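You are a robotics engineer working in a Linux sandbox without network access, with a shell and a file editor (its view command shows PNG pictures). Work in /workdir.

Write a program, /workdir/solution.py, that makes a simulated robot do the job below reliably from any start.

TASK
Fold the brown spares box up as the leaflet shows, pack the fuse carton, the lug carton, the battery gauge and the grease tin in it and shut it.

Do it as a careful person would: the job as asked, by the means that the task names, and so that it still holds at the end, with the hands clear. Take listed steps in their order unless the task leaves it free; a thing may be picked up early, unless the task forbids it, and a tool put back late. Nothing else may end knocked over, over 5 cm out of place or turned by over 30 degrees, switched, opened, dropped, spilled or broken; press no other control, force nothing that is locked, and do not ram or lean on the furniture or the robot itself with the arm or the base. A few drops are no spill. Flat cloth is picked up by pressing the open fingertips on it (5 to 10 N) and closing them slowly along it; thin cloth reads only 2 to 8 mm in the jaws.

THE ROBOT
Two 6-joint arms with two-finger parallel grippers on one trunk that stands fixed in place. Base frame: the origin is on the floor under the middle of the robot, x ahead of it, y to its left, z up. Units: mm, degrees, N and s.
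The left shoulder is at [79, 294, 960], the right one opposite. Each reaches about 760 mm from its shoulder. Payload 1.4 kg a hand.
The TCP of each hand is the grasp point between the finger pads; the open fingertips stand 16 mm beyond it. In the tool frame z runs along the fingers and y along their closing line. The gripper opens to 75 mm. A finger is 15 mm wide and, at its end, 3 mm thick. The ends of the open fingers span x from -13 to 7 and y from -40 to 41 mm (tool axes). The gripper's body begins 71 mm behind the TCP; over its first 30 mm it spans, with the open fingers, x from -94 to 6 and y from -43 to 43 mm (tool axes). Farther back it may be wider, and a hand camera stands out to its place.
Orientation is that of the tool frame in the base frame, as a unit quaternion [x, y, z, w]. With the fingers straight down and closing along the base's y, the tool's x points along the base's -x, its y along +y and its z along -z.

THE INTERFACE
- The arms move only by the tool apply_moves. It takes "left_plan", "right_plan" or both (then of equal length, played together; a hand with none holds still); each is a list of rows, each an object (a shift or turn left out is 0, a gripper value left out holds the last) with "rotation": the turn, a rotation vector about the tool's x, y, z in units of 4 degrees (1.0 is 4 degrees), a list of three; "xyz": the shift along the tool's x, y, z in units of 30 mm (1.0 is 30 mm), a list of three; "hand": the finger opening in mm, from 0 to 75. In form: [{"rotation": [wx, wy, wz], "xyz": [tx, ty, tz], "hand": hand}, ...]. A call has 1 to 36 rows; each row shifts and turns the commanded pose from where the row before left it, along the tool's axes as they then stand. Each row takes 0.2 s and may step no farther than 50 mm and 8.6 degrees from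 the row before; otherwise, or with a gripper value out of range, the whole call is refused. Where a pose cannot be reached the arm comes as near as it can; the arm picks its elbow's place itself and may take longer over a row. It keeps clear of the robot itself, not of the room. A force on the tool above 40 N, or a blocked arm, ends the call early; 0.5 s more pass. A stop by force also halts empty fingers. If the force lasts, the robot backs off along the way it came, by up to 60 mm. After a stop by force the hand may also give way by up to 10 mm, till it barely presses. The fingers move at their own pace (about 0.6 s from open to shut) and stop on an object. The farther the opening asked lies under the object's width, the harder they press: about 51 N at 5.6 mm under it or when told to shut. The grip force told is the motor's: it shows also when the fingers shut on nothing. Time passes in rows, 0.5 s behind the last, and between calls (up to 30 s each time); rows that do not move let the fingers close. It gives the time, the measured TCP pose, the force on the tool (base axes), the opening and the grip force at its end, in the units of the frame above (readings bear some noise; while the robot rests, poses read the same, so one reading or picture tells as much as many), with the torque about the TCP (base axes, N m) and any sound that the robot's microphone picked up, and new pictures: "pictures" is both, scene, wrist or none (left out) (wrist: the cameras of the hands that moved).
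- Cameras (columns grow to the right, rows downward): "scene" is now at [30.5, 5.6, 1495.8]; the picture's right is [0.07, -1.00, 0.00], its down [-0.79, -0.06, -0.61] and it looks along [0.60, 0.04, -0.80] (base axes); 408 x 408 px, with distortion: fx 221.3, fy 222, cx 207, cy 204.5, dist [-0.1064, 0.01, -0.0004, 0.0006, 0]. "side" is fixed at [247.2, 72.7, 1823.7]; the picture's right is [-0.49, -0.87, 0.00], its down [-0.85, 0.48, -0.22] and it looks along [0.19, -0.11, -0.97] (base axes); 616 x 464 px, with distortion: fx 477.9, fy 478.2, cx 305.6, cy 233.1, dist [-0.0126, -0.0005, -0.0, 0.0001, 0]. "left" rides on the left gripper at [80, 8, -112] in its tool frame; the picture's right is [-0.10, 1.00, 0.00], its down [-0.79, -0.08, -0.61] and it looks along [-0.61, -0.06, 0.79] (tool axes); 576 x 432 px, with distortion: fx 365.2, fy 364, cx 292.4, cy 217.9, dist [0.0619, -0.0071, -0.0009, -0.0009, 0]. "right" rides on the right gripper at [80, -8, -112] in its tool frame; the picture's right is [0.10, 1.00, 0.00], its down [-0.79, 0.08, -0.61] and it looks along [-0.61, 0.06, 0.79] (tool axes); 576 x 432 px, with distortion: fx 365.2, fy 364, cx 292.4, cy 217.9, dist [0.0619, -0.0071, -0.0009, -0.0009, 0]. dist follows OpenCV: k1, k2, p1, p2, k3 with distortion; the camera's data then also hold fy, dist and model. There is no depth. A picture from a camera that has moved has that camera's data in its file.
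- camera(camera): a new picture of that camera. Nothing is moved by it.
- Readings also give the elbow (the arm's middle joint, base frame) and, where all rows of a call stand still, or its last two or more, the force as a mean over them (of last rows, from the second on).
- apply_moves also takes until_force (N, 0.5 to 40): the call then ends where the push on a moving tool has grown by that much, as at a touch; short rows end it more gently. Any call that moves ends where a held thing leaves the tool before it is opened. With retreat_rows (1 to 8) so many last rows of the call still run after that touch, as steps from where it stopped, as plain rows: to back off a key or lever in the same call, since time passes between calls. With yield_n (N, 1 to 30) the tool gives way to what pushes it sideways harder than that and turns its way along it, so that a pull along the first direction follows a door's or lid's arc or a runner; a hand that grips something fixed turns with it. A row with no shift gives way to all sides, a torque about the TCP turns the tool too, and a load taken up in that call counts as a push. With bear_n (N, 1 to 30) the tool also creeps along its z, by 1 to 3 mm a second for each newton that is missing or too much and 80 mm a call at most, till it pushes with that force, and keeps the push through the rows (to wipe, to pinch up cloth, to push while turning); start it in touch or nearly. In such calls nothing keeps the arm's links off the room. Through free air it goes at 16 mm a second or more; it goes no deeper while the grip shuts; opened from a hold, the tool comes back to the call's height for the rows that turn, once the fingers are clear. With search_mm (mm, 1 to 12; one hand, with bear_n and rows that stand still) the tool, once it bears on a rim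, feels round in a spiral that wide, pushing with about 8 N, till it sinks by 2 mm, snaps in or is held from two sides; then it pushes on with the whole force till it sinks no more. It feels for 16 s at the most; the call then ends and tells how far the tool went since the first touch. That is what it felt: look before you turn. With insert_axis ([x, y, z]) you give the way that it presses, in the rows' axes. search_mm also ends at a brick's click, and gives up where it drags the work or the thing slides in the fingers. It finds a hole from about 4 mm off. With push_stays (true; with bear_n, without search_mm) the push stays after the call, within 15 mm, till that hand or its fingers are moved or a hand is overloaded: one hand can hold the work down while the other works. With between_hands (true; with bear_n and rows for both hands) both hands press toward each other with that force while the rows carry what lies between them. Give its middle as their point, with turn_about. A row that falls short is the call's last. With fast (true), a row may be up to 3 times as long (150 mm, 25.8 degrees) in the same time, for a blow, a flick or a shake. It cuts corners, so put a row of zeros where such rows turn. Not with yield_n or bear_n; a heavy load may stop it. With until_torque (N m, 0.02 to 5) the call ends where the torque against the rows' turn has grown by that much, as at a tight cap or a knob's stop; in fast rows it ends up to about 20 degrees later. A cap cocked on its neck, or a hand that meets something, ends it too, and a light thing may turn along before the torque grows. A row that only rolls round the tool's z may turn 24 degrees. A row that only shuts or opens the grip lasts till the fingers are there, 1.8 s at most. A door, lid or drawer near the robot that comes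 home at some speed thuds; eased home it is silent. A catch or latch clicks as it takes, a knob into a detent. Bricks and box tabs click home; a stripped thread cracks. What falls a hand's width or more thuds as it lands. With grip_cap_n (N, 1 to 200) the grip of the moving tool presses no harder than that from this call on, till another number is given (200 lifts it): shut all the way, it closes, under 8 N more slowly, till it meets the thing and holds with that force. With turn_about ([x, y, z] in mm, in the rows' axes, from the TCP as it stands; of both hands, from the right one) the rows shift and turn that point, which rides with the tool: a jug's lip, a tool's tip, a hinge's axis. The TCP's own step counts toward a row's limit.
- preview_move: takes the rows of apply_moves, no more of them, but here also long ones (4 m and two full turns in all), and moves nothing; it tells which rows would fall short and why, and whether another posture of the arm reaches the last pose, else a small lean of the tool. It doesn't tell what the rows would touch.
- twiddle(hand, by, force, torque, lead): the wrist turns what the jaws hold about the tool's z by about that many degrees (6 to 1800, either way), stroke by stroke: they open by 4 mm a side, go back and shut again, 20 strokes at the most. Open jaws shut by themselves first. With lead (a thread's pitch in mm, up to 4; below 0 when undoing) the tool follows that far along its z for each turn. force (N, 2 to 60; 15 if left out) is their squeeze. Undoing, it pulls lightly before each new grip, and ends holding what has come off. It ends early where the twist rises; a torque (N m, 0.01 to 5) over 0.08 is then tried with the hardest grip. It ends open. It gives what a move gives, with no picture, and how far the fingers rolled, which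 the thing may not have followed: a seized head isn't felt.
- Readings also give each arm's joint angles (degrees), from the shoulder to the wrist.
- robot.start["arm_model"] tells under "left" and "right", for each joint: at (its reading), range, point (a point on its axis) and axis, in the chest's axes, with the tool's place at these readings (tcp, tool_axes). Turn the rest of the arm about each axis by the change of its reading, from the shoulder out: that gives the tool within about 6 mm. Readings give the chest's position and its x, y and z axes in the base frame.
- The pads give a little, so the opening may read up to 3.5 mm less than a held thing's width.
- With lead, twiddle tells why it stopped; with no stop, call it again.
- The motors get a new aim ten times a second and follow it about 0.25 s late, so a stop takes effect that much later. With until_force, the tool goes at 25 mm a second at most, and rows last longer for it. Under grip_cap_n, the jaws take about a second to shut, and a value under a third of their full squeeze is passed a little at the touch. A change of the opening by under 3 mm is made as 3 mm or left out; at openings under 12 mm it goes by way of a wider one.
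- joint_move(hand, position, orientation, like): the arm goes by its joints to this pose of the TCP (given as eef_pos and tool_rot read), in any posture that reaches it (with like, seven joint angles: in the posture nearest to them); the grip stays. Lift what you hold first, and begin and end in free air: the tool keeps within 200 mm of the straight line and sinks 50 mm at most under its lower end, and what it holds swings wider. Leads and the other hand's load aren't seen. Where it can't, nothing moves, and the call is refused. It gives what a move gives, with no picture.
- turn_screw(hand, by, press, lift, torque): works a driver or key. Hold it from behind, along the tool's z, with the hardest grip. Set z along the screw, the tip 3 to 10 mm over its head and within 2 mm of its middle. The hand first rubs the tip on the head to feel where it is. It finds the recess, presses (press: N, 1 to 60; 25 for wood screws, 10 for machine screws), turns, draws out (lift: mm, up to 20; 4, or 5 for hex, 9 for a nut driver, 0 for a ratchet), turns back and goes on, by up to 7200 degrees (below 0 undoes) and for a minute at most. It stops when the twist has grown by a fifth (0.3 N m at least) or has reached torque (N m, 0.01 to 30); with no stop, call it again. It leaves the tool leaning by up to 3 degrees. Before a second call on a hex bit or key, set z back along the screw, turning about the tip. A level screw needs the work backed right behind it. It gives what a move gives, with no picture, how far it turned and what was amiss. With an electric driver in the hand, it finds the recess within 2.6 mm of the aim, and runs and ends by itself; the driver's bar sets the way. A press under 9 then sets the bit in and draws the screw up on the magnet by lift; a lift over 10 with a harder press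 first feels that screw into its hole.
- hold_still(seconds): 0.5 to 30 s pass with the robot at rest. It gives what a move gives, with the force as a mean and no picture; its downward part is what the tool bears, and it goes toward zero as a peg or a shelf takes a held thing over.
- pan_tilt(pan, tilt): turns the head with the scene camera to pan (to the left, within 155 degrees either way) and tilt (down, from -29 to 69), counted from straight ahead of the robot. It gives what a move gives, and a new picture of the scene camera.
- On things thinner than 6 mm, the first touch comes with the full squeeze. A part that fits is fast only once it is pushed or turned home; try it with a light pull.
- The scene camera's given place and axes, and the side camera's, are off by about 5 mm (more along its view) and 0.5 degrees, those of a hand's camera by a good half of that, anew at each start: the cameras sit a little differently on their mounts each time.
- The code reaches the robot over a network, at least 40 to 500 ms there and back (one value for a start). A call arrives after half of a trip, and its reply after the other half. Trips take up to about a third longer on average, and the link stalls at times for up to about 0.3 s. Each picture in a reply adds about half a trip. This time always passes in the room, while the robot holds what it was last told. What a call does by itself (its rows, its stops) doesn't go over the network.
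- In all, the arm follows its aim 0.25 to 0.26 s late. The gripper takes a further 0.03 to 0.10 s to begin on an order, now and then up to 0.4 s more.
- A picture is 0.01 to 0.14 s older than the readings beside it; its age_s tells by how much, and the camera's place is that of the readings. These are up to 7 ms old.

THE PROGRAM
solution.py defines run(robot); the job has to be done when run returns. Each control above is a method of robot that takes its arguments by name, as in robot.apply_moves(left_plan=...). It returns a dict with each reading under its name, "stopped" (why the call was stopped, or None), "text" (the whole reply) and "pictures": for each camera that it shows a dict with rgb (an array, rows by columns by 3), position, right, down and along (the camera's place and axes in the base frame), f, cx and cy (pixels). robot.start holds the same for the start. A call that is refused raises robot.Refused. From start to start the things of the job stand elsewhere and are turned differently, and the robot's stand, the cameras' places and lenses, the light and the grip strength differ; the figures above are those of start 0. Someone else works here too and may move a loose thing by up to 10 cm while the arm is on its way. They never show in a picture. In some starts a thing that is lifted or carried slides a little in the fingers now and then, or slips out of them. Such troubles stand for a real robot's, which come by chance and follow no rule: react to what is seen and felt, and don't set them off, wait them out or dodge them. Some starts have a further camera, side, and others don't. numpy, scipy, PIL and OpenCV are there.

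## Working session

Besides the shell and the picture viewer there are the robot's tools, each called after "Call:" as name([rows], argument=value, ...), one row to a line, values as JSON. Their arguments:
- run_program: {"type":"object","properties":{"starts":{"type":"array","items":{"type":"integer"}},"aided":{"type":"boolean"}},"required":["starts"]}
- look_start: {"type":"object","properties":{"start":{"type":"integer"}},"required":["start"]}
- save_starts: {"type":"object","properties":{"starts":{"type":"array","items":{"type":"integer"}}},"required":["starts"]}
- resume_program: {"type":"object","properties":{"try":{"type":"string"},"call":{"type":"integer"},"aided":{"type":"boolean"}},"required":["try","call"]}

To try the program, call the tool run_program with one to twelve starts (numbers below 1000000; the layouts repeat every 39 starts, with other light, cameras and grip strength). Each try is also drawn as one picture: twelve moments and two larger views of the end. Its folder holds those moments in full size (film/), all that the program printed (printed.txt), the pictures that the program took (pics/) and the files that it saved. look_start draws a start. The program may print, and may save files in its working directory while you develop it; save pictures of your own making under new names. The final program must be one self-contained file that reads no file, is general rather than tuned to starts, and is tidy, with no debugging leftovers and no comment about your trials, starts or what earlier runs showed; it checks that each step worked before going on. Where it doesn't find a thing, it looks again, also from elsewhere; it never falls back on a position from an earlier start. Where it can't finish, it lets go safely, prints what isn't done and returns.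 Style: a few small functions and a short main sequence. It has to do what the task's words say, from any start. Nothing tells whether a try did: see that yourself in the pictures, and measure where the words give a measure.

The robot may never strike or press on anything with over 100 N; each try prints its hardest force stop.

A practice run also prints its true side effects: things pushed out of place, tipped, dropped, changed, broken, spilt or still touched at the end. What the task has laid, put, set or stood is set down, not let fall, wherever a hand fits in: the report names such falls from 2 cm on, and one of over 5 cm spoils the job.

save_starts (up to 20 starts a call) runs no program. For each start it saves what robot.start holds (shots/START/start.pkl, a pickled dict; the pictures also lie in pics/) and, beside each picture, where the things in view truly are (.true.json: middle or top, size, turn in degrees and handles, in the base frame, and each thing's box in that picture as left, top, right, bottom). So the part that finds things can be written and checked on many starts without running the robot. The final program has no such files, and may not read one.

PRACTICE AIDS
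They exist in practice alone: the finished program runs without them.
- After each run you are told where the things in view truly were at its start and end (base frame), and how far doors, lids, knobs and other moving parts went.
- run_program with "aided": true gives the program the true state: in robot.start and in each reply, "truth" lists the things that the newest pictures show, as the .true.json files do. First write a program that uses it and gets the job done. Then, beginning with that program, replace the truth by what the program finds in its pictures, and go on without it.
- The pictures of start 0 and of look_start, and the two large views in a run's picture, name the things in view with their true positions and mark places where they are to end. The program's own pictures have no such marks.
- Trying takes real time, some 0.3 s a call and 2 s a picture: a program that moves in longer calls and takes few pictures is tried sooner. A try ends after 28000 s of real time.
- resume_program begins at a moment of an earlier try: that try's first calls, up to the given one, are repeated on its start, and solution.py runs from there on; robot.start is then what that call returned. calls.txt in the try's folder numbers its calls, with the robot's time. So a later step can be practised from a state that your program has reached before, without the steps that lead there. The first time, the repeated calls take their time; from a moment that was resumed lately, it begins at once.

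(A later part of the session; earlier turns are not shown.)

```bash
cd /workdir; cat src/i_fold.py
```

```text
# ---------------------------------------------------------------- the folds

def crease_line(box, name, along):
    """A point of a panel's crease, the crease's axis, and the way out from it over the flat blank."""
    parent, hinge, axis, _, _ = PANELS[name]
    return box.at(*(hinge + along * axis), parent), box.way(*axis, parent), box.way(*cross(EZ, axis), parent)


def astride(out, outer, tilt, roll):
    """Fingers down and closing along out, with this finger outermost; tilted along the crease and rolled about it."""
    return turned(roll * cross(out, EZ)) @ turned(-tilt * out) @ frame(-EZ, outer * cross(EZ, out))


class Pinch(Task):
    """Start a flat panel's fold: one fingertip presses beside the crease, the other's pad rolls the edge up."""

    def __init__(self, name, width, goal, after=(), roll=45, inset=8, shift=24):
        self.name, self.width, self.goal, self.after, self.roll, self.inset = name, width, goal, after, roll, inset
        self.ways = [(.1 * abs(along), (along, outer)) for along in (0, shift, -shift) for outer in (1, -1)]
        self.touches = [n for n in PANELS if name in lineage(n)] + lineage(name)

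    def __str__(self):
        return 'lifting the ' + title(self.name)

    def done(self, box):
        return box.angles[self.name] >= self.goal

    def step(self, box, way, roll, opening, inset, lift=0, inner=0, outer=0, moment=0):
        along, finger = way
        point, axis, out = crease_line(box, self.name, along)
        tip = point - inset * out + (HALF + lift) * EZ
        step = with_tip(tip, astride(out, finger, 0, roll), opening, -finger)
        return step.pushing(-inner * EZ, tip, moment * axis).pushing(-outer * EZ, step.tip(finger))

    def hover(self, box, way):
        return self.step(box, way, -3, 75, 14, 60)

    def path(self, box, way):
        return [self.hover(box, way), self.step(box, way, -4, self.width + 12, self.inset, 0, 15, 3),
                self.step(box, way, self.roll, self.width, 0, 0, 16, 0, .25)]

    def footing(self, way):
        point, _, out = crease_line(Box(0, 0, 0), self.name, way[0])
        return [(point + d * out)[:2] for d in (-20, self.width + 10)]

    def do(self, world, arm, way, _):
        travel(world, arm, self.hover(world.box, way))
        for _ in range(5):
            if self.done(world.look(arm, self.name)):
                return
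            self.pinch(arm, world.box, way)
        world.look(arm, self.name)

    def pinch(self, arm, box, way):
        point, axis, out = crease_line(box, self.name, way[0])
        span = self.width * cosd(box.angles[self.name]) - HALF
        opening, d = span + self.inset + 5, self.inset
        level = -np.degrees(np.arcsin(3 / opening))

        def at(*args):
            return self.step(box, way, *args)

        def inset():
            return np.clip((point - arm.pose().tip(-way[1])) @ out, -5, 20)
        arm.go(at(level, opening, d, 30), at(level, opening, d, 8), pace=15)
        d += self.inset - inset()
        arm.go(at(level, opening, d, 5), at(level, opening, d), at(level, opening, d, 0, 8, 7), pace=4)
        level += turn_of(arm.pose().R @ arm.step.R.T) @ axis
        d, lift = inset(), (arm.pose().tip(-way[1]) - arm.step.tip(-way[1]))[2]
        arm.go(at(level, opening, d, lift, 15, 3), pace=4)
        arm.grip = 13
        arm.go(*[at(level, span + d, d, lift, 15, 3)] * 3, pace=3)
        d = inset()
        arm.go(at(level + 2, arm.width, d, lift, 16, 0, .12), at(self.roll, arm.width, d, lift, 16, 0, .25), pace=30)
        d = inset()
        arm.go(at(self.roll / 2, arm.width, d, lift, 8), pace=25)
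        arm.grip = 0
        arm.go(at(self.roll / 2, opening + 4, d, lift, 2), at(10, opening + 4, d, 20), pace=8)
        arm.go(self.hover(box, way), pace=20)


class Twist(Task):
    """Take a panel by its faces and fold it far past square, since the card springs back."""

    def __init__(self, name, goal=0, after=()):
        self.name, self.goal, self.after = name, goal, after
        self.touches = [n for n in PANELS if name in lineage(n)]

    def __str__(self):
        return 'folding the ' + title(self.name)

    def done(self, box):
        return box.angles[self.name] >= self.goal

    def step(self, box, way, angle, opening, back=0):
        tip, lean, finger = way
        box, z = box.bent({self.name: angle}), turned(lean * EZ) @ cross(PANELS[self.name][2], EZ)
        R = frame(box.way(*z, self.name), finger * box.way(*cross(EZ, z), self.name))
        return with_tip(box.at(*tip, HALF, self.name) - back * R[:, 2], R, opening)


class Handle(Twist):
    """A raised panel that hinges on one lying on the table; pushing down on the crease keeps that one there."""

    def __init__(self, name, goal=0, after=()):
        super().__init__(name, goal, after)
        _, hinge, axis, outline, _ = PANELS[name]
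        self.out = cross(EZ, axis)
        self.width = ((outline - hinge) @ self.out).max()
        depth = max(19, self.width - 27)
        self.ways = [(.1 * abs(lean) + .05 * abs(along), ((hinge + along * axis + depth * self.out)[:2], lean, finger))
                     for along in (0, 30, -30) for lean in (0, 15, -15, 30, -30, 45, -45) for finger in (1, -1)]

    def loaded(self, box, way, angle, moment=0, down=8):
        point, axis, _ = crease_line(box, self.name, 0)
        step = self.step(box, way, angle, 3)
        return step.pushing(-down * EZ, point + axis * ((step.tip() - point) @ axis), moment * axis)

    def path(self, box, way):
        return [self.step(box, way, 82, 55, 45), self.step(box, way, 82, 55), self.loaded(box, way, 87, 0, 3)]

    def footing(self, way):
        return [way[0] - 20 * self.out[:2]]

    def take(self, world, arm, way):
        travel(world, arm, self.step(world.box, way, 82, 55, 45))
        box = world.look(arm, self.name)
        rest, out = box.angles[self.name], crease_line(box, self.name, 0)[2]
        shift = out * max(0, self.width * cosd(rest) - 21) - EZ * np.interp(rest, (35, 60), (7, 0))
        arm.go(*(step.but(shift) for step in Handle.path(self, box, way)[:2]))
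        arm.grip = 200
        arm.go(self.loaded(box, way, 87, 0, 3), pace=6)
        arm.wait()
        if arm.width < .8:
            raise Trouble('the fingers missed the ' + title(self.name))
        return box

    def leave(self, world, arm, way, box):
        arm.grip, world.box = 0, box
        arm.go(self.step(box, way, 89, 55))
        arm.go(self.step(box, way, 85, 55, 45))
        world.look(arm, self.name)


class Wall(Handle):
    def __init__(self, name, goal, after, turns):
        super().__init__(name, goal, after)
        self.turns = turns

    def path(self, box, way):
        return super().path(box, way)[::2] + [self.loaded(box, way, *turn) for turn in (self.turns[0], self.turns[-1])]

    def footing(self, way):
        return [way[0] - d * self.out[:2] for d in (10, 140)]

    def do(self, world, arm, way, _):
        box = self.take(world, arm, way)
        arm.go(*(self.loaded(box, way, *turn) for turn in self.turns), pace=8)
        world.robot.hold_still(seconds=20)
        arm.go(self.loaded(box, way, 120, 0, 5), self.loaded(box, way, 90, 0, 3))
        self.leave(world, arm, way, box)


def best_handle(world, path, need):
    """The handle, arm and way that take the box along a path, or None."""
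    found = []
    for handle in map(Handle, world.box.handles()):
        rooms, costs = way_rooms(world, handle, path)
        rooms = rooms.min(0)
        found += [(rooms[i, k] - costs[k], handle, world.arms[i], handle.ways[k][1]) for i, k in np.argwhere(rooms >= need)]
    return max(found, key=lambda option: option[0])[1:] if found else None


def best_tow(world, tips, shift, items=None):
    """The arm and its step to pull a thing along with a fingertip on one of these points."""
    found = []
    for arm in world.arms:
        steps, room, cost = presses(world, arm, world.box, tips, 7, items)
        room = least(room, *(arm_room(world, arm, steps.but(shift + up * EZ), items=items) for up in (0, 60)))
        found += [(room[k] - cost[k], arm, steps[k]) for k in np.argsort(cost - room)[:1] if room[k] > ENOUGH]
    return max(found, key=lambda option: option[0])[1:] if found else None


def tow(world, arm, step, shift):
    press_down(world, arm, step)
    arm.go(*(step.but(part * shift).pushing(step.force + 3.3 * unit(shift)) for part in (.1, 1)), pace=8)
    lift_off(arm)
    park(world, arm)


def slide(world, handle, arm, way, path):
    """Slide the box along a path by a raised side."""
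    box = handle.take(world, arm, way)
    boxes = [box.moved(*p) for p in path + np.linspace(vec(*box.place) - path[0], 0, len(path))]
    drag = .8 + .3 * len(world.packed)
    arm.go(*(handle.loaded(b, way, 89, 0, 1).pushing(drag * unit(b.t - a.t)) for a, b in zip(boxes, boxes[1:])), pace=18)
    handle.leave(world, arm, way, boxes[-1])
    park(world, arm)


def sliding(world, start, place, need=ENOUGH):
    """A move that takes the box from one place to another, or None."""
    path = slide_paths(world, start, place[None], int(slide_length(start, place) / 35) + 3)[0]
    grip, shift = best_handle(world, path, need), (place - start) * (1, 1, 0)
    if grip:
        return partial(slide, world, *grip, path)
    if abs(place[2] - start[2]) < 1:
        grip = best_tow(world, world.box.moved(*start).spots([(0, 45), (30, 45), (-30, 45)]), shift)
        return grip and partial(tow, world, *grip, shift)


def first_leg(world, goal, places, legs):
    """The goal, or a place on the way at which to change grip, and the move that takes the box there; or None."""
    start = vec(*world.box.place)
    (firm, blocked), gone, left = slide_rooms(world, start, places), slide_length(start, places), slide_length(goal, places)
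    firm &= (gone > 15) & (left < slide_length(start, goal) - 80 if legs > 2 else slide_rooms(world, goal, places)[0])
    detour = (left + gone / (legs - 1) + 200 * blocked.sum(1)) * world.rng.uniform(1, 1.3, len(places)) * (left > 0)
    for k in [k for k in np.argsort(detour) if firm[k]][:25 * legs]:
        move = sliding(world, start, places[k])
        if move and (legs > 2 or not left[k] or sliding(world, places[k], goal, ENOUGH + 5)):
            return places[k], move


class Ear(Twist):
    """An ear of a standing side, taken from above while the other hand holds the box down."""
    hold = 12

    def __init__(self, name, goal, after):
        super().__init__(name, goal, after)
        self.s, self.f = name[1], PANELS[name][2][0]
        self.ways = [(.1 * abs(lean - 10) + 4 * (finger < 0),
                      (vec(138 - 16 * cosd(lean), 112 - 16 * sind(lean)) * (self.s, self.f),
                       self.s * self.f * (lean - 90), self.s * self.f * finger))
                     for finger, leans in ((1, (-15, 0, 15, 30, 45)), (-1, (15, 25, 35, 45))) for lean in leans]

    def path(self, box, way):
        if not self.ready(box):
            box = box.bent({('side', self.s): 88, self.name: -30})
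        rest = box.angles[self.name]
        return [self.step(box, way, *at) for at in ((rest, 30, 40), (rest, 30), (.7 * rest + 46, 3),
                                                    (.3 * rest + 107, 3), (153, 3), (85, 20, 40))]

    def holds(self, way):
        return [(x, y) for y in (-self.f * 45, 110, 170, -100, 240) for x in (-60 * self.s, 0, 60 * self.s)]

    def do(self, world, arm, way, hold):
        press_down(world, world.other(arm), hold)
        travel(world, arm, self.path(world.box, way)[0])
        box = world.look(arm, self.name)
        rest, (point, axis, _) = box.angles[self.name], crease_line(box, self.name, 0)
        lever = (point - hold.tip()) * (1, 1, 0)

        def turning(angle, moment):
            force = 1000 * moment * axis[2] * cross(lever, EZ) / (lever @ lever)
            return self.step(box, way, angle, 3).pushing(force, point, moment * axis)
        arm.go(*self.path(box, way)[:2])
        arm.grip = 200
        arm.go(turning(rest, 0))
        arm.wait()
        arm.go(*(turning(angle, .08) for angle in np.linspace(rest, 153, 14)[1:]), turning(153, .25), pace=10)
        world.robot.hold_still(seconds=10)
        arm.go(*(turning(angle, 0) for angle in (136, 119, 102, 85)))
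        arm.grip = 0
        arm.go(self.step(box, way, 85, 20))
        arm.go(self.step(box, way, 85, 20, 40))
        world.look(arm, self.name)
        lift_off(world.other(arm))
```

```bash
cd /workdir; cat src/j_roll.py src/m_work.py
```

```text
class Push(Task):
    """Push panels up and over with one fingertip, while the other hand holds the base down.

    A row is the fingertip's place (inward from the base's crease, up), the hand's outward lean, its opening,
    and its force (inward, up)."""
    ways = [(.15 * abs(tilt) + .1 * abs(x), (x, outer, tilt))
            for x in (0, 25, -25) for outer in (1, -1) for tilt in (0, 15, -15)]

    def step(self, box, way, inward, up, lean, opening=0, push=0, rise=0):
        x, outer, tilt = way
        out, tip = box.way(0, self.end), box.at(x, self.end * (76.5 - inward), up)
        return with_tip(tip, astride(out, outer, tilt, -lean), opening, -outer).pushing(rise * EZ - push * out, tip)


class Roll(Push):
    """The front wall goes up, and its top and the inner wall over the ears, till the tabs click home."""
    hold, end = 15, -1
    touches = 'base', 'front', 'top', 'inner', ('front ear', 1), ('front ear', -1)
    RISE = [(-97, 23, 25, 0, 1.8, 1.5), (-77, 47, 25, 0, 3.5, 1.4), (-52, 64, 25, 0, 3.8, .2), (-25, 75, 20, 20, 3.8, -1.1),
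            (1, 77, 15, 40, 3.2, -2.2), (23, 72, 12, 48, 2.4, -3.6), (39, 61, 10, 52, 1.2, -5.6), (42, 47, 8, 52, .3, -6.4),
            (38, 35, 4, 46, .6, -6.5), (33, 27, -2, 46, 1.4, -6.3)]

    def __init__(self, after):
        self.after, self.clicked = after, False

    def __str__(self):
        return 'rolling the front wall over'

    def done(self, box):
        return box.angles['front'] > 80 and box.angles['top'] + box.angles['inner'] > 165

    def path(self, box, way):
        rows = [(-120, 50, 25), (-120, 4, 25)] + self.RISE[1::2] + [(10, 17, -22, 18, 3, -12), (12, 75, 0, 35)]
        return [self.step(box, way, *row) for row in rows]

    def footing(self, way):
        return [(way[0], y) for y in (-200, 0, 70)]

    def holds(self, way):
        return [(x, y) for y in (45, 62, 25) for x in (0, 50, -50)]

    def do(self, world, arm, way, hold):
        press_down(world, world.other(arm), hold)
        travel(world, arm, self.path(world.box, way)[0])
        box = world.look(arm, 'top')

        def go(*rows, pace=6):
            arm.go(*(self.step(box, way, *row) for row in rows), pace=pace)
            return 'click' in arm.reply['text']
        _, edge, height = (box.at(0, -178, HALF, 'inner') - box.t) @ box.R
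        go((edge + 57, max(4, height - 11) + 6, 25), pace=15)
        go((edge + 57, max(4, height - 11), 25), (edge + 74, max(4, height - 11), 25, 0, 1), *self.RISE)
        for _ in range(3):
            arm.grip = 50
            go(*[(10, 17, -10, 15, 4, -4)] * 5, pace=4)
            clicked = go((10, 17, -10, 15, 3, -12), (10, 17, -22, 18, 3, -12), pace=4)
            for arm.grip in (25, 14):
                clicked |= go(*[(10, 17, -22, 18, 3, -12)] * 3)
            if clicked:
                break
            go((10, 17, -10, 15, 4, -2))
        arm.grip = 0
        go((12, 17, -20, 35))
        go((12, 75, 0, 35), pace=12)
        world.look(arm, 'front', 'top', 'inner')
        lift_off(world.other(arm))


class Lift(Handle):
    """Raise the lid off the table by its flap."""
    hold = 10

    def __init__(self, after):
        super().__init__('flap', 0, after)
        self.touches = ['flap']

    def __str__(self):
        return 'raising the lid'

    def done(self, box):
        return box.angles['back'] + box.angles['lid'] > 14

    def raised(self, box, way, angle, force=1.5, flap=60, moment=0):
        box = box.bent({'back': .85 * angle, 'lid': .15 * angle})
        return self.step(box, way, flap, 3).pushing(force * box.way(0, 0, 1, 'lid'), moment=moment * box.way(1, 0))

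    def path(self, box, way):
        return super().path(box, way)[::2] + [self.raised(box, way, angle) for angle in (35, 66)]

    def holds(self, way):
        return [(x, y) for y in (30, 0, 55) for x in (0, 45, -45)]

    def do(self, world, arm, way, hold):
        press_down(world, world.other(arm), hold)
        box = self.take(world, arm, way)
        arm.go(*(self.raised(box, way, angle) for angle in np.linspace(6, 66, 11)), pace=10)
        if box.angles['flap'] > 56:
            arm.go(self.raised(box, way, 64, 2.3, 22, -.22), pace=6)
        arm.go(*(self.raised(box, way, angle, 0, 52) for angle in (54, 42, 30)))
        arm.grip = 0
        arm.go(arm.step.but(opening=55))
        arm.go(arm.step.but(-45 * arm.step.R[:, 2]))
        world.look(arm, 'back', 'lid')
        lift_off(world.other(arm))


def slope(angle):
    """A direction (inward, up), counted from straight out behind the box."""
    return vec(-cosd(angle), sind(angle))


def by_ridge(back, lid, angle, along):
    """A fingertip's place (inward, up) against a face that leaves the ridge of lid and flap at this angle."""
    return vec(0, HALF) + 48.1 * slope(back) + 143 * slope(back + lid) + along * slope(angle) - 3 * slope(angle + 90)


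class Raise(Push):
    """Push the lid on till the back wall stands."""
    hold, end, expected, farthest = 10, 1, (20, 0), 27
    touches = 'back', 'lid', 'flap'
    STATES = (32, 8, 45), (50, 12, 40), (70, 14, 32), (86, 16, 25), (90, 26, 25)

    def __init__(self, after):
        self.after = after

    def __str__(self):
        return 'raising the back wall'

    def done(self, box):
        return box.angles['back'] > 32

    def row(self, back, lid, lean, force=0):
        """The fingertip 20 mm under the ridge, pushing square to the lid."""
        tip = by_ridge(back, lid, max(back + lid, 105 - lean), -20)
        return *tip, lean, 0, *force * slope(max(back + lid, 50) + 90)

    def rows(self, box):
        back, lid = (box.angles['back'], box.angles['lid']) if self.ready(box) else self.expected
        inward, up, lean = self.row(back, lid, 45)[:3]
        return [(inward - 55, up + 30, lean), (inward - 30, up, lean), (inward, up, lean, 0, .7, 0)] + [
            self.row(*state, 1.6) for state in self.STATES if sum(state[:2]) > back + lid + 8]

    def path(self, box, way):
        return [self.step(box, way, *row) for row in self.rows(box)]

    def swept(self, box):
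        return box.bent({'back': 90, 'lid': self.farthest})

    def holds(self, way):
        return [(x, y) for y in (-10, 2, -22) for x in (0, 40, -40)]

    def push(self, world, arm, way, hold):
        press_down(world, world.other(arm), hold)
        travel(world, arm, self.path(world.box, way)[0])
        box = world.look(arm, 'back', 'lid', 'flap')
        arm.go(*Raise.path(self, box, way), pace=8)
        return box

    def do(self, world, arm, way, hold):
        box = self.push(world, arm, way, hold)
        arm.go(*(self.step(box, way, *self.row(*state)) for state in self.STATES[3:0:-1]))
        arm.go(arm.step.but(box.way(0, 45, 15)))
        world.look(arm, 'back', 'lid')
        lift_off(world.other(arm))


class Shut(Raise):
    """Bring the lid down with one finger on it and one on its flap, which that finger tucks in."""
    touches = 'back', 'lid', 'flap', 'top', 'inner', 'front', ('wing', 1), ('wing', -1)
    expected, farthest, held = (40, 7), 35, -4
    DOWN = [(90, 27, 60, 25, 14, 1.2, 1), (90, 33, 66, 25, 14, .3, 3.5), (90, 45, 68, 25, 18, 0, 2.7),
            (88, 62, 72, 27, 34, -.7, 3), (86, 72, 78, 29, 48, -1.5, 3.3), (86, 78, 85, 29, 62, -2, 4)]

    def __str__(self):
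        return 'shutting the lid'

    def done(self, box):
        return box.angles['back'] + box.angles['lid'] > 172

    def astride(self, back, lid, flap, ahead, behind, push, down):
        front, rear = by_ridge(back, lid, back + lid + flap, ahead), by_ridge(back, lid, back + lid, -behind)
        return *front, np.degrees(np.arctan2(*(front - rear)[::-1])), norm(front - rear) - 3, push, -down

    def path(self, box, way):
        return super().path(box, way) + [self.step(box, way, *self.astride(*state)) for state in self.DOWN]

    def holds(self, way):
        return [(x, y, 19) for y in (-20, -34) for x in (-32, 32, -48, 48)]

    def do(self, world, arm, way, hold):
        box, holder, rear = self.push(world, arm, way, hold), world.other(arm), way[1]
        steps = self.path(box, way)[-len(self.DOWN):]
        arm.go(*steps[:2], pace=6)
        holder.go(holder.step.but(), pace=4)
        holder.go(holder.step.but(-55 * holder.step.R[:, 2]))
        world.box = self.swept(box)
        park(world, holder)
        arm.go(*steps[2:], pace=6)
        tip = arm.pose().tip(rear)

        def press(R, opening, force):
            arm.go(with_tip(tip, R, opening, rear).pushing(force, tip), pace=4)
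            return arm.pose().tip(rear)
        for opening in np.arange(arm.step.opening, 40, -3.2):
            reached = press(arm.step.R, opening, box.way(0, 2, -10))
            print(' z%.0f' % (reached[2] - TABLE), end='')
            if reached[2] < TABLE + 63:
                break
        tip, rolled = reached, self.step(box, way, 0, 0, 15).R
        press(rolled, opening, -9 * EZ)
        press(rolled, 0, -9 * EZ)
        lift_off(arm)
        world.box = box.bent({'back': 88, 'lid': 92, 'flap': 87})
# ---------------------------------------------------------------- the job

class World:
    """The robot, and what it knows of the things before it."""

    def __init__(self, robot):
        self.robot, self.arms = robot, [Arm(robot, side) for side in ROOTS]
        for arm in self.arms:
            arm.pair = self.arms
        self.gains = self.table = self.box = None
        self.items, self.packed, self.heading, self.rng = {}, set(), [], np.random.default_rng(0)

    def other(self, arm):
        return self.arms[arm is self.arms[0]]

    def look_at(self, arm, item):
        """Where a loose item lies, as the hand over it sees it."""
        view = HandView(arm)
        seen, fit = item.fitted(view, 24, 45)
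        if fit < .7:
            seen, fit = spot_item(view, item.name, norm(GRID[..., :2] - item.place[:2]) < 150)
        print(' look_at', (seen.place - item.place).round(), '%.2f' % fit, end='')
        if fit < .55:
            raise Trouble('the %s is not where it was' % item.name)
        self.items[item.name] = seen = Item(item.name, seen.x, seen.y, item.yaw + wrap(2 * (seen.yaw - item.yaw)) / 2 * (not item.round))
        return seen

    def item_balls(self):
        return np.array([(item.x, item.y, TABLE - 8, 46) for item in self.items.values()]).reshape(-1, 4)


def go_home(world):
    """From the start's posture, straight to where the arms are parked."""
    paths = {arm: np.linspace(arm.angles(arm.step), arm.angles(arm.home), 9)[1:] for arm in world.arms}
    play({arm: [Step(*chain(arm.root, q)[:2], 75) for q in path] for arm, path in paths.items()}, 32)


def let_go(world):
    """Open the hands, lift them clear and park them."""
    for arm in world.arms:
        if norm(arm.step.p - arm.home.p) > 10:
            arm.grip = 0
            arm.go(arm.step.but(opening=min(75, arm.width + 16 * (arm.width > 1))))
            arm.go(arm.step.but(-50 * arm.step.R[:, 2] + 20 * EZ))
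    park(world, *world.arms)


def perform(world, task, arm, way, hold):
    world.heading = []
    task.do(world, arm, way, hold)
    park(world, arm, world.other(arm))


def moves(world, tasks):
    """What could be done next, best first: a task that is due, or moving a thing so that one can be done."""
    due, start = [task for task in tasks if task.ready(world.box)], vec(*world.box.place)
    for task in due:
        plan = best_plan(world, world.box, task, ENOUGH)
        yield plan and partial(perform, world, task, *plan)
    for task in due:
        if isinstance(task, Pack) and task.awkward(world.items[task.name]):
            yield clearing(world, world.items[task.name], start[None])
    places = np.array([*world.heading, *open_places(world)])
    goals = itertools.tee(itertools.chain(world.heading, itertools.islice(good_places(world, tasks, places), 14)))
    for legs, goal in ((legs, goal) for legs, some in zip((2, 3), goals) for goal in some):
        leg = first_leg(world, goal, places, legs)
        if leg:
            blocking = list(itertools.compress(world.items.values(), slide_rooms(world, start, leg[0][None])[1][0]))
            world.heading = [goal] if blocking or (leg[0] != goal).any() else []
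            yield clearing(world, blocking[0], slide_paths(world, start, leg[0][None], 7)[0]) if blocking else leg[1]


def advance(world, tasks):
    move = next(filter(None, moves(world, tasks)), None)
    if not move:
        raise Trouble('the arms cannot reach for ' + str(tasks[0]))
    note(world, move)
    move()


def work(world, tasks):
    for _ in range(70):
        world.survey()
        pending = [task for task in tasks if not task.done(world.box)]
        if not pending:
            return
        try:
            advance(world, pending)
        except Trouble as trouble:
            print(' again:', trouble, end='')
            let_go(world)
    raise Trouble('%s did not work' % pending[0])
```

```bash
cd /workdir; cat src/d_see.py src/e_find.py
```

```text
# ---------------------------------------------------------------- pictures

SEEN_TIP = vec(5.7, 2, 16)


def sample(image, uv):
    """The image at these pixel places; not a number outside it."""
    flat = uv.astype(np.float32).reshape(-1, uv.shape[-2], 2)
    parts = [cv2.remap(image, u[..., 0], u[..., 1], cv2.INTER_LINEAR, borderMode=cv2.BORDER_CONSTANT,
                       borderValue=(np.nan,) * 4) for u in np.array_split(flat, len(flat) // 30000 + 1)]
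    return np.concatenate(parts).reshape(uv.shape[:-1] + image.shape[2:])


def shoot(robot, camera):
    return robot.camera(camera=camera)['pictures'][camera]


class View:
    """A picture with its lens and its camera's pose (R, t) in the base frame."""

    def __init__(self, picture, gains=1):
        self.f = vec(picture['f'], picture.get('fy', picture['f']))
        self.c = vec(picture['cx'], picture['cy'])
        self.dist = vec(*picture.get('dist', [0] * 5))
        u, _, v = np.linalg.svd(np.array([picture['right'], picture['down'], picture['along']], float).T)
        self.R, self.t = u @ v, vec(*picture['position'])
        self.rgb = cv2.GaussianBlur((picture['rgb'] * gains).astype(np.float32), (0, 0), .7)
        self.brown = (self.rgb[..., 0] - self.rgb[..., 2]) / (self.rgb.sum(2) + 30)

    def lens(self, Y):
        z = np.maximum(Y[..., 2], 1)
        x, y = Y[..., 0] / z, Y[..., 1] / z
        r2 = np.minimum(x * x + y * y, 2.5)
        k1, k2, p1, p2, k3 = self.dist
        g = 1 + r2 * (k1 + r2 * (k2 + r2 * k3))
        return np.stack([x * g + 2 * p1 * x * y + p2 * (r2 + 2 * x * x),
                         y * g + p1 * (r2 + 2 * y * y) + 2 * p2 * x * y], -1) * self.f + self.c

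    def pixels(self, X):
        return self.lens((X - self.t) @ self.R)

    def rays(self, uv):
        K = np.array([[self.f[0], 0, self.c[0]], [0, self.f[1], self.c[1]], [0, 0, 1]])
        n = cv2.undistortPointsIter(np.array(uv, float).reshape(-1, 1, 2), K, self.dist, None, None, (3, 30, 1e-9))
        return np.c_[n[:, 0], np.ones(len(n))] @ self.R.T

    def on_level(self, uv, z):
        rays = self.rays(uv)
        return self.t + rays * ((z - self.t[2]) / rays[:, 2:])

    def hide(self, balls):
        """Blank out what these balls cover."""
        depth, mask = (balls[:, :3] - self.t) @ self.R[:, 2], np.zeros(self.brown.shape, np.uint8)
        for (u, v), r, z in zip(self.pixels(balls[:, :3]), balls[:, 3], depth):
            if z > 40:
                cv2.circle(mask, (int(u), int(v)), int((1.2 * r + 10) * self.f[0] / z), 1, -1)
        self.rgb[mask > 0] = self.brown[mask > 0] = np.nan


class HandView(View):
    """A new picture of an arm's own camera, with the fingers masked."""

    def __init__(self, arm):
        super().__init__(shoot(arm.robot, arm.side), arm.gains)
        R = self.R @ arm.camera[0].T
        self.q = joints(ROOTS[arm.side], self.t - R @ arm.camera[1], R)
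        self.arm, self.torque, self.slack, self.width = arm, arm.torque, arm.slack, arm.width
        self.place()
        R, t = self.mounted()
        hand = np.zeros(self.brown.shape, np.uint8)
        finger = np.array([(8, -2, 18), (8, 5, 18), (-12, -2, 18), (-12, 5, 18), (8, -2, -70), (8, 30, -70),
                           (-90, -2, -70), (-90, 15, -70)]) + vec(0, self.width / 2, 0)
        for part in (finger, finger * vec(1, -1, 1), np.array(list(itertools.product((8, -94), (-70, 70), (-66, -90))))):
            cv2.fillConvexPoly(hand, cv2.convexHull(self.lens((part - t) @ R).astype(np.int32)), 1)
        self.brown[cv2.dilate(hand, np.ones((9, 9), np.uint8)) > 0] = np.nan

    def mounted(self):
        return turned(self.arm.mount[3:]) @ self.arm.camera[0], self.arm.camera[1] + self.arm.mount[:3]

    def modelled(self):
        p, R = chain(self.arm.root, self.q + self.arm.joint_error(self.q, self.torque, self.slack))[:2]
        Q, t = self.mounted()
        return R @ Q, p + R @ t

    def place(self):
        self.R, self.t = self.modelled()

    def tip_pixels(self):
        R, t = self.mounted()
        tip = SEEN_TIP + vec(0, self.width / 2, 0)
        return self.lens((np.array([tip, tip * vec(1, -1, 1)]) - t) @ R)


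def rough_match(view, box, span=30, turn=8, step=3):
    """Shift and turn a view over the table until the flat blank's outline fits; gives the score."""
    xs, ys = np.arange(-220, 220, 1.5), np.arange(-260, 390, 1.5)
    grid = box.t + np.stack([*np.meshgrid(xs, ys), np.full((len(ys), len(xs)), 2.)], -1) @ box.R.T
    top = sample(view.brown, view.pixels(grid))
    top[(grid - view.t) @ view.R[:, 2] < 20] = np.nan
    top = cv2.GaussianBlur(np.nan_to_num(np.clip(top / .06, -1, 1)).astype(np.float32), (0, 0), 1)
    P, out, eye = EDGE_AT[EDGE_PANEL > 0][::2, :2], EDGE_OUT[EDGE_PANEL > 0][::2, :2], (view.t - box.t) @ box.R
    d = np.arange(-span, span + .1, step)
    shifts, tried = np.stack(np.meshgrid(d, d), -1).reshape(-1, 1, 2), []
    for a in np.arange(-turn, turn + .1, 1.5):
        Q = turned(a * EZ)[:2, :2]
        inner, outer = (sample(top, ((P + k * out - eye[:2]) @ Q.T + eye[:2] + shifts - (xs[0], ys[0])) / 1.5)
                        for k in (-3, 3))
        score = np.nansum(np.minimum(inner, -outer).clip(-.5, 1) - .5 * (-inner).clip(0, 1), 1)
        score -= .03 * np.hypot(*shifts[:, 0].T) + .1 * abs(a)
        tried.append((score.max(), a, *shifts[score.argmax(), 0]))
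    score, a, dx, dy = max(tried)
    view.R, view.t = turned(-a * EZ) @ view.R, view.t - turned(-a * EZ) @ box.way(dx, dy)
    return score


def outline_matches(view, box, reach):
    """Which points of the card's cut edges show, on which face, at which pixels, and the normals there."""
    P, out, normal = box.edges()
    eye = view.t - P
    face = -HALF * np.sign((eye * normal).sum(1) * (eye * out).sum(1))[:, None]
    P = P + normal * face
    uv = view.pixels(P)
    n = unit((view.pixels(P + .5 * np.cross(out, normal)) - uv)[:, ::-1] * (1, -1))
    n *= np.sign(((view.pixels(P + .5 * out) - uv) * n).sum(1))[:, None]
    s = np.arange(-reach - 3, reach + 3.1)
    line = sample(view.brown, uv[:, None] + s[None, :, None] * n[:, None])
    inner, outer, s = (line[:, :-6] + line[:, 1:-5]) / 2, (line[:, 6:] + line[:, 5:-1]) / 2, s[3:-3]
    drop = np.nan_to_num(np.where((inner > .04) & (outer < .02), line[:, 2:-4] - line[:, 4:-2], 0))
    k, i = (drop * (1 - .3 * (s / reach) ** 2)).argmax(1), np.arange(len(P))
    good = (drop[i, k] > .04) & (k > 0) & (k < len(s) - 1) & (-eye @ view.R[:, 2] > 30)
    k = k.clip(1, len(s) - 2)
    a, b, c = drop[i, k - 1], drop[i, k], drop[i, k + 1]
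    off = s[k] + np.clip((a - c) / (2 * (a - 2 * b + c) - 1e-9), -1, 1)
    return good, face[good], (uv + off[:, None] * n)[good], n[good]


def fine_match(view, box, loose=(15, 5), reaches=(14, 10, 6, 4, 3, 3)):
    """Move a view until the card's outline fits; gives the number of fitting points and the fit's information."""
    R0, t0, prior = view.R, view.t, np.diag(np.repeat(vec(*loose), 3) ** -2)
    for reach in reaches:
        good, face, seen, n = outline_matches(view, box, reach)
        P, _, normal = box.edges()
        P = P[good] + normal[good] * face

        def misfit(x):
            return ((view.lens((P - view.t - x[:3]) @ (turned(x[3:]) @ view.R)) - seen) * n).sum(1)
        for _ in range(3):
            r = misfit(np.zeros(6))
            J = np.array([(misfit(e / 100) - r) * 100 for e in np.eye(6)]).T
            w = .25 / (1 + (4 * r / reach) ** 2)
            H = J.T @ (J * w[:, None]) + prior
            x = -np.linalg.solve(H, J.T @ (w * r) + prior @ np.r_[view.t - t0, turn_of(view.R @ R0.T)])
            view.R, view.t = turned(x[3:]) @ view.R, view.t + x[:3]
    return (abs(r) < 1.2).sum(), H


def fingertips(views):
    """Where the two open fingers end in a hand's pictures, or None."""
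    image, found = np.percentile([v.rgb.max(2) for v in views], 70, axis=0).astype(np.float32), []
    for u, v in views[0].tip_pixels().astype(int) - 30:
        patch = cv2.resize(image[v:v + 60, u:u + 60], None, fx=4, fy=4, interpolation=cv2.INTER_CUBIC)
        dark = patch < (np.percentile(patch, 2) + np.median(patch[:40])) / 2
        _, labels = cv2.connectedComponents(dark.astype(np.uint8))
        low = labels[-1][labels[-1] > 0]
        ys, xs = np.nonzero(labels == np.bincount(low).argmax()) if len(low) else ([0], [0])
        end = xs[ys < min(ys) + 12] if min(ys) > 4 else [0]
        if not 8 < np.ptp(end) < 44:
            return None
        found.append((u + (end.mean() + .5) / 4 - .5, v + ys.min() / 4 - .5))
    return np.array(found)


def fit_box(views, box, loose=(5, 5, 2), creases=(), reaches=(14, 10, 6, 4, 3, 3)):
    """The box that best fits the views, starting from a guess; creases lists (name, spread) left free."""
    spread = np.r_[loose, [s for _, s in creases], np.tile(np.repeat((1.2, .3), 3), len(views))]
    count, poses = 3 + len(creases), [(v.R, v.t) for v in views]

    def state(x):
        x = x * spread
        for v, (R, t), d in zip(views, poses, x[count:].reshape(-1, 6)):
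            pivot = t + 150 * R[:, 2]
            v.R, v.t = turned(d[3:]) @ R, pivot + turned(d[3:]) @ (t - pivot) + d[:3]
        angles = {name: box.angles.get(name, 0) + d for (name, _), d in zip(creases, x[3:])}
        return Box(box.x + x[0], box.y + x[1], box.yaw + x[2], {**box.angles, **angles})

    def misfit(x):
        P, _, normal = state(x).edges()
        return np.concatenate([((v.pixels(P[good] + normal[good] * face) - seen) * n).sum(1)
                               for v, (good, face, seen, n) in zip(views, matches)])
    x = np.zeros(len(spread))
    for reach in reaches:
        guess = state(x)
        matches = [outline_matches(v, guess, reach) for v in views]
        r = misfit(x)
        J = np.array([(misfit(x + e / 100) - r) * 100 for e in np.eye(len(x))]).T
        for _ in range(3):
            w = .25 / (1 + (4 * r / reach) ** 2)
            H = J.T @ (J * w[:, None]) + np.eye(len(x))
            x = x - np.linalg.solve(H, J.T @ (w * r) + x)
            r = misfit(x)
    found = state(x)
    found.support, found.doubt = (abs(r) < 1.2).sum(), (np.sqrt(np.diag(np.linalg.inv(H))) * spread)[:count]
    return found
# ---------------------------------------------------------------- finding things in the head camera's picture

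CELL = 4
GRID = np.stack(np.meshgrid(np.arange(0, 1100, CELL), np.arange(-800, 800, CELL), [TABLE], indexing='ij'), -1)[:, :, 0]


def white_balance(picture):
    """The gains that give the table its usual blue in a camera's picture."""
    view = View(picture)
    seen = sample(view.rgb, view.pixels(GRID[90:160, 70:330])).reshape(-1, 3) + 1
    tint = seen[:, 0] / seen[:, 2]
    return vec(72, 90, 111) / np.median(seen[tint <= np.nanpercentile(tint, 50)], axis=0)


class Table:
    """The table's near edge and the leaflet that stands on it."""

    def __init__(self, view):
        blue = np.nan_to_num(sample(view.brown, view.pixels(GRID[:, 75:-75])) / -.08).clip(0, 1).mean(1)
        self.edge = GRID[2 + np.argmax(blue[4:150] - blue[:146]), 0, 0] + 10
        pale, along, found = np.log(view.rgb.min(2) + 5), np.arange(-400, 600, 10), []
        xs = self.edge + np.arange(270, 560, CELL)
        for angle in np.arange(-21, 21.1, 1.5):
            R = turned(angle * EZ)
            line = xs[:, None, None] * EX + along[:, None] * R[:, 1] + TABLE * EZ
            (p0, b0), (p1, b1), (_, b2) = ([sample(image, view.pixels(line + d * R[:, 0])) for image in (pale, view.brown)]
                                           for d in (-8, 10, 25))
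            foot = np.nan_to_num(least((p1 - p0) / .7, 1.5 - abs(b1) / .07, 1.5 - abs(b2) / .07), nan=.2).clip(0, 1)
            score = cv2.blur(foot, (41, 1))
            i, j = np.unravel_index(score.argmax(), score.shape)
            found.append((score[i, j], angle, *line[i, j]))
        self.score, angle, *foot = max(found)
        self.foot, self.R = np.array(foot), turned(angle * EZ)

    def leaflet_gap(self, balls):
        behind, along, up = np.moveaxis((balls[..., :3] - self.foot) @ self.R, -1, 0)
        return (-least(behind - .35 * up, 225 - abs(along), 290 - up) - balls[..., 3]).min(-1)

    def before_leaflet(self, points):
        """Which points of the table's top no part of the leaflet covers in the picture."""
        behind, along, _ = np.moveaxis((points - self.foot) @ self.R, -1, 0)
        return (points[..., 0] > self.edge) & (points[..., 0] < self.edge + 660) & (
            (behind < 0) | (abs(along) > 225 + .45 * behind))


def free_cells(view, table):
    """The cells with nothing but bare table for a hand's width round them."""
    bare = (sample(view.brown, view.pixels(GRID)) < -.035) & table.before_leaflet(GRID)
    return cv2.blur(bare.astype(np.float32), (31, 31), borderType=cv2.BORDER_CONSTANT) > .985


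def locate(view, table, guess, turns):
    """The box's rough place: where its outline, turned by one of these angles, best covers the brown."""
    brown = np.nan_to_num(sample(view.brown, view.pixels(GRID)) / .06 - .5).clip(-1, 1)
    brown = np.where(table.before_leaflet(GRID), brown, np.minimum(brown, 0)).astype(np.float32)
    brown, half, found = np.pad(brown, 90), 90, []
    for turn in turns:
        box, shape = guess.moved(guess.x, guess.y, guess.yaw + turn), np.zeros((2 * half + 1,) * 2, np.uint8)
        for name in PANELS:
            ray = box.outline(name) - view.t
            seen = view.t + ray * (TABLE - view.t[2]) / ray[:, 2:] - box.t
            cv2.fillConvexPoly(shape, (seen[:, 1::-1] / CELL + half).round().astype(np.int32), 1)
        pattern = 2 * shape.astype(np.float32) - cv2.dilate(shape, np.ones((9, 9), np.uint8))
        score = cv2.matchTemplate(brown, pattern, cv2.TM_CCORR) / abs(pattern).sum()
        i, j = np.unravel_index(score.argmax(), score.shape)
        found.append((score[i, j], *GRID[i, j, :2], box.yaw))
    score, *place = max(found)
    return guess.moved(*place), score
```

```bash
cd /workdir; cat src/k_items.py src/l_pack.py
```

```text
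# ---------------------------------------------------------------- the items
# name: length, width and height; its place in the box (x, y, yaw)

ITEMS = {'fuse carton': ((70, 45, 18), (-43, -19, 90)), 'lug carton': ((65, 48, 20), (43, -21, 90)),
         'battery gauge': ((58, 42, 20), (-41, 45, 0)), 'grease tin': ((50, 50, 19), (43, 43, 90))}


def likeness(view, name, pixel):
    """From -3 to 3: how much each pixel has an item's colour; lettering is filled in."""
    red, green, blue = np.moveaxis(view.rgb / (view.rgb.sum(2, keepdims=True) + 30), 2, 0)
    lime = 2 * green - red - blue - .045
    like = {'fuse carton': (red - green - .17) / .11, 'grease tin': least(lime / .04, (red - green - .015) / .025),
            'lug carton': least(lime / .05, (green - red + .01) / .03),
            'battery gauge': np.log(62 / (view.rgb.max(2) + 4)) / .35}[name]
    like, letters = (like + 0 * view.brown).clip(-3, 3).astype(np.float32), np.ones((int(3 / pixel) + 5 | 1,) * 2)
    return np.maximum(like, cv2.morphologyEx(np.nan_to_num(like, nan=-3), cv2.MORPH_CLOSE, letters))


class Item:
    """A thing to pack, and where it lies."""

    def __init__(self, name, x, y, yaw, floor=TABLE):
        self.name, self.floor, self.size = name, floor, vec(*ITEMS[name][0])
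        self.x, self.y, self.yaw = self.place = vec(x, y, yaw)
        self.round = self.size[0] == self.size[1]

    def rim(self):
        """Points round the item's outline, and the way out at each."""
        if self.round:
            out = turned(np.arange(0, 360, 10)[:, None] * EZ)[..., 0]
            return out * self.size[0] / 2, out
        out = np.repeat([EX, EY, -EX, -EY], 9, axis=0)
        return (out + cross(EZ, out) * np.tile(np.linspace(-.85, .85, 9), 4)[:, None]) * self.size / 2, out

    def balls(self):
        rim, out = self.rim()
        return with_radii(placed(self.place[None], rim - 9 * out)[0] + (self.floor + 11) * EZ, 11)

    def fitted(self, view, reach, turn=90):
        """The item where its outline best fits a picture, within a reach of this place, and how well (0 to 1)."""
        pixel, turn = norm(view.t - (self.x, self.y, self.floor)) / view.f[0], 0 if self.round else turn
        like, (rim, out), best = likeness(view, self.name, pixel), self.rim(), self.place
        for part in (1, .3, .1, .03):
            steps = np.linspace(-part, part, 13 if part == 1 else 7)
            tried = best + np.array(list(itertools.product(reach * steps, reach * steps, np.unique(turn * steps))))
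            P, n = placed(tried, rim) + self.floor * EZ, placed(tried, out, True)
            P[..., 2] += self.size[2] * (dot(view.t - P, n) < 0)
            d = max(pixel, reach * part / 6, 1)
            inner, near_in, near_out, outer = (sample(like, view.pixels(P + k * d * n)) for k in (-1.3, -.5, .5, 1.3))
            fit = least(inner + .7, (inner - outer) / 1.3, .8).clip(-.3) + .2 * (near_in - near_out).clip(-1, 1)
            score = np.nan_to_num(fit, nan=.3).mean(1)
            best = tried[score.argmax()]
        return Item(self.name, *best, self.floor), score.max()

    def width(self, turn):
        return self.size[int(turn % 180 == 0)]

    def turns(self, width=None):
        """The hand's turns against the item at which the jaws can take it, or take it across this width."""
        return [turn for turn in range(0, 360, 30 if self.round else 90)
                if self.width(turn) < 66 and width in (None, self.width(turn))]

    def grasp(self, way, spare=0, up=0):
        """The hand about the item: turned against it, tilted about the closing line, and wider by spare."""
        turn, tilt = way
        R = turned((self.yaw + turn) * EZ) @ turned(tilt * EY) @ DOWN
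        contact = vec(self.x, self.y, self.floor + 11.5 + 4 * abs(sind(tilt)) + up)
        return Step(contact - R @ vec(-1, 0, 9), R, min(75, self.width(turn) + spare))


def spot_item(view, name, allowed):
    """The best place for an item anywhere on these cells of the table, and how well it fits there."""
    like = np.nan_to_num(sample(likeness(view, name, (view.t[2] - TABLE) / view.f[0]), view.pixels(GRID + 14 * EZ)) + .3).clip(0, 1)
    like = cv2.morphologyEx(like, cv2.MORPH_CLOSE, np.ones((7, 7)))
    score = (2 * cv2.blur(like, (11, 11)) - 1.5 * cv2.blur(like, (27, 27))) * allowed
    found = []
    for _ in range(5):
        i, j = np.unravel_index(score.argmax(), score.shape)
        found.append(Item(name, *GRID[i, j, :2], 0).fitted(view, 18))
        score[max(i - 12, 0):i + 13, max(j - 12, 0):j + 13] = 0
    return max(found, key=lambda option: option[1])
def other_items(world, item):
    return np.array([other.balls() for other in world.items.values() if other.name != item.name])


def grasp_rooms(world, item, ways):
    """The room that each arm has to take or set down an item in each of these ways."""
    steps = stack([stack([item.grasp(way, 24, up) for up in (0, 75)]) for way in ways])
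    others, hands = other_items(world, item), hand_balls(*steps.parts[:3])
    fixed = 3 * np.minimum(world.box.gap(hands, world.box.flat()), gap(hands, others) + 2)
    return np.array([np.minimum(fixed, arm_room(world, arm, steps, items=others)).min(-1) for arm in world.arms])


def pick(world, arm, name, ways):
    """Take an item in the best of these ways, and lift it; gives the way."""
    for _ in range(4):
        item = world.items[name]
        rooms = grasp_rooms(world, item, ways)[world.arms.index(arm)]
        if rooms.max() < 0:
            break
        way = ways[rooms.argmax()]
        travel(world, arm, item.grasp(way, 40, 75))
        seen = world.look_at(arm, item)
        if norm((seen.place - item.place) * (1, 1, .5)) < 20:
            arm.go(seen.grasp(way, 24, 25), pace=15)
            arm.go(seen.grasp(way, 24), pace=5)
            arm.grip = 22
            arm.wait(7)
            arm.go(seen.grasp(way, 0, 75), pace=10)
            check_grip(arm, item, way)
            del world.items[name]
            return way
    raise Trouble('the %s could not be picked up' % name)


def check_grip(arm, item, way):
    if abs(arm.width + 1 - item.width(way[0])) > 5:
        raise Trouble('the %s is not in the fingers' % item.name)


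def held_shift(world, arm, item, way):
    """How far a carried item has slid from the middle of the jaws."""
    check_grip(arm, item, way)
    shift = arm.pose().p - item.grasp(way).p
    held = Item(item.name, *(item.place + shift * (1, 1, 0)), item.floor + shift[2])
    seen, fit = held.fitted(HandView(arm), 14, 6)
    along = turned((item.yaw + way[0]) * EZ)[:, 0]
    print(' held', (seen.place - held.place).round(), '%.2f' % fit, arm.width, end='')
    return along * ((seen.place - held.place) @ along) * (fit > .42)


def set_down(arm, item, way, slid):
    """Lower a held item till it stands, and let go."""
    item = Item(item.name, *(item.place - slid), item.floor)
    arm.go(item.grasp(way, 0, 75), item.grasp(way, 0, 28), pace=12)
    arm.go(item.grasp(way, 0, -2), pace=4)
    check_grip(arm, item, way)
    standing = arm.pose().p[2] < arm.step.p[2] + 12
    if standing:
        arm.grip = 0
        arm.go(item.grasp(way, 10), pace=3)
        arm.wait(2)
    arm.go(item.grasp(way, 10, 30), item.grasp(way, 10, 75), pace=12)
    return standing


class Pack(Task):
    """Carry an item to its place in the box."""
    touches, TILTS = ['base'], (0, 15, -15, 30, -30)

    def __init__(self, world, name, after):
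        self.world, self.name, self.after = world, name, after
        self.item = self.berth(Box(0, 0, 0))
        self.ways = [(.2 * abs(tilt), (turn - self.item.yaw, tilt)) for turn in (90, 270) for tilt in self.TILTS]

    def __str__(self):
        return 'packing the ' + self.name

    def done(self, box):
        return self.name in self.world.packed

    def berth(self, box):
        x, y, yaw = ITEMS[self.name][1]
        return Item(self.name, *box.at(x, y)[:2], box.yaw + yaw, TABLE + 2 * HALF)

    def path(self, box, way):
        return [self.berth(box).grasp(way, 10, up) for up in (75, 30, 0)]

    def picks(self, way):
        return [(turn, way[1]) for turn in self.item.turns(self.item.width(way[0]))]

    def limits(self):
        item = self.world.items[self.name]
        return np.transpose([grasp_rooms(self.world, item, self.picks(way)).max(1) for _, way in self.ways])

    def awkward(self, item):
        return grasp_rooms(self.world, item, self.picks(self.ways[0][1])).max() < AMPLE

    def do(self, world, arm, way, _):
        pick(world, arm, self.name, self.picks(way))
        travel(world, arm, self.path(world.box, way)[0], 25)
        for _ in range(3):
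            berth = self.berth(world.look(arm))
            if set_down(arm, berth, way, held_shift(world, arm, berth, way)):
                break
        else:
            raise Trouble('the %s does not go into the box' % self.name)
        arm.go(berth.grasp(way, 40, 75))
        seen, fit = berth.fitted(HandView(arm), 20, 20)
        print(' packed', ((seen.place - berth.place) @ world.box.R).round(), '%.2f' % fit, end='')
        if fit > .42:
            world.packed.add(self.name)


def set_aside(world, arm, ways, there, way):
    pick(world, arm, there.name, ways)
    travel(world, arm, there.grasp(way, 0, 75), 25)
    set_down(arm, there, way, ZERO)
    park(world, arm)


def drawing_near(world, item):
    """A move that draws an item toward an arm and away from the box, or None."""
    top, root = vec(item.x, item.y, TABLE + item.size[2]), ROOTS['left' if item.y > world.box.y else 'right']
    shifts, others = 80 * turned(np.arange(0, 360, 20)[:, None] * EZ)[..., 0], other_items(world, item)
    ends = with_radii(top + shifts, 40)[:, None]
    merit = least(world.box.gap(ends), gap(ends, others) + 50, top[0] + shifts[:, 0] - world.table.edge, 110)
    shift = shifts[np.argmax(merit - norm(top + shifts - root).clip(480))]
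    grip = best_tow(world, top[None], shift, others)
    return grip and partial(tow, world, *grip, shift)


def clearing(world, item, path):
    """A move that takes an item within easy reach and out of the way of the box on this path, or None."""
    ways = [(turn, tilt) for turn in item.turns() for tilt in (0, 15, -15, 30, -30, 45, -45)]
    rooms = grasp_rooms(world, item, ways)
    if rooms.max() < ENOUGH:
        return drawing_near(world, item)
    i, k = np.unravel_index((rooms - [.3 * abs(tilt) for _, tilt in ways] + 99 * (rooms >= ENOUGH)).argmax(), rooms.shape)
    arm, ways = world.arms[i], [(turn, ways[k][1]) for turn in item.turns(item.width(ways[k][0]))]
    spots = GRID[::8, ::8][world.free[::8, ::8]]
    clear = world.box.moved(0, 0, 0).gap(unplaced(path, with_radii(spots, 46)[None])[:, :, None]).min(0)
    merit = np.minimum(clear, 150) + .3 * abs(spots[:, 1]) - abs(norm((spots - arm.root)[:, :2]) - 380)
    for spot in [spots[k] for k in np.argsort(-merit) if clear[k] > 55][:15]:
        for yaw in range(0, 180, 30):
            there = Item(item.name, *spot[:2], yaw)
            room = grasp_rooms(world, there, ways)[i]
            if room.max() > AMPLE and not Pack(world, item.name, []).awkward(there):
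                return partial(set_aside, world, arm, ways, there, ways[room.argmax()])


def all_tasks(world):
    turns = (120, .15), (135, .2), (148, .3), (155, 1)
    lifts = [Pinch(('side', s), 48, 43) for s in (1, -1)]
    sides = [Wall(lift.name, 84, [lift], turns) for lift in lifts]
    ears = [Ear((name, s), 76, sides) for name in ('front ear', 'back ear') for s in (1, -1)]
    top = Pinch('top', 53.3, 12, ears[:2], 32, 11)
    front = Roll(ears[:2] + [top])
    starts = [Pinch(name, 39.2, 35, [front], shift=15) for name in (('wing', 1), ('wing', -1), 'flap')]
    wings = [Wall(start.name, 82, [start], turns) for start in starts[:2]]
    lift = Lift(ears + starts + wings)
    back = Raise([lift])
    packs = [Pack(world, name, [back]) for name in ITEMS]
    return lifts + sides + ears + [top, front] + starts + wings + [lift, back] + packs + [Shut(packs)]
```

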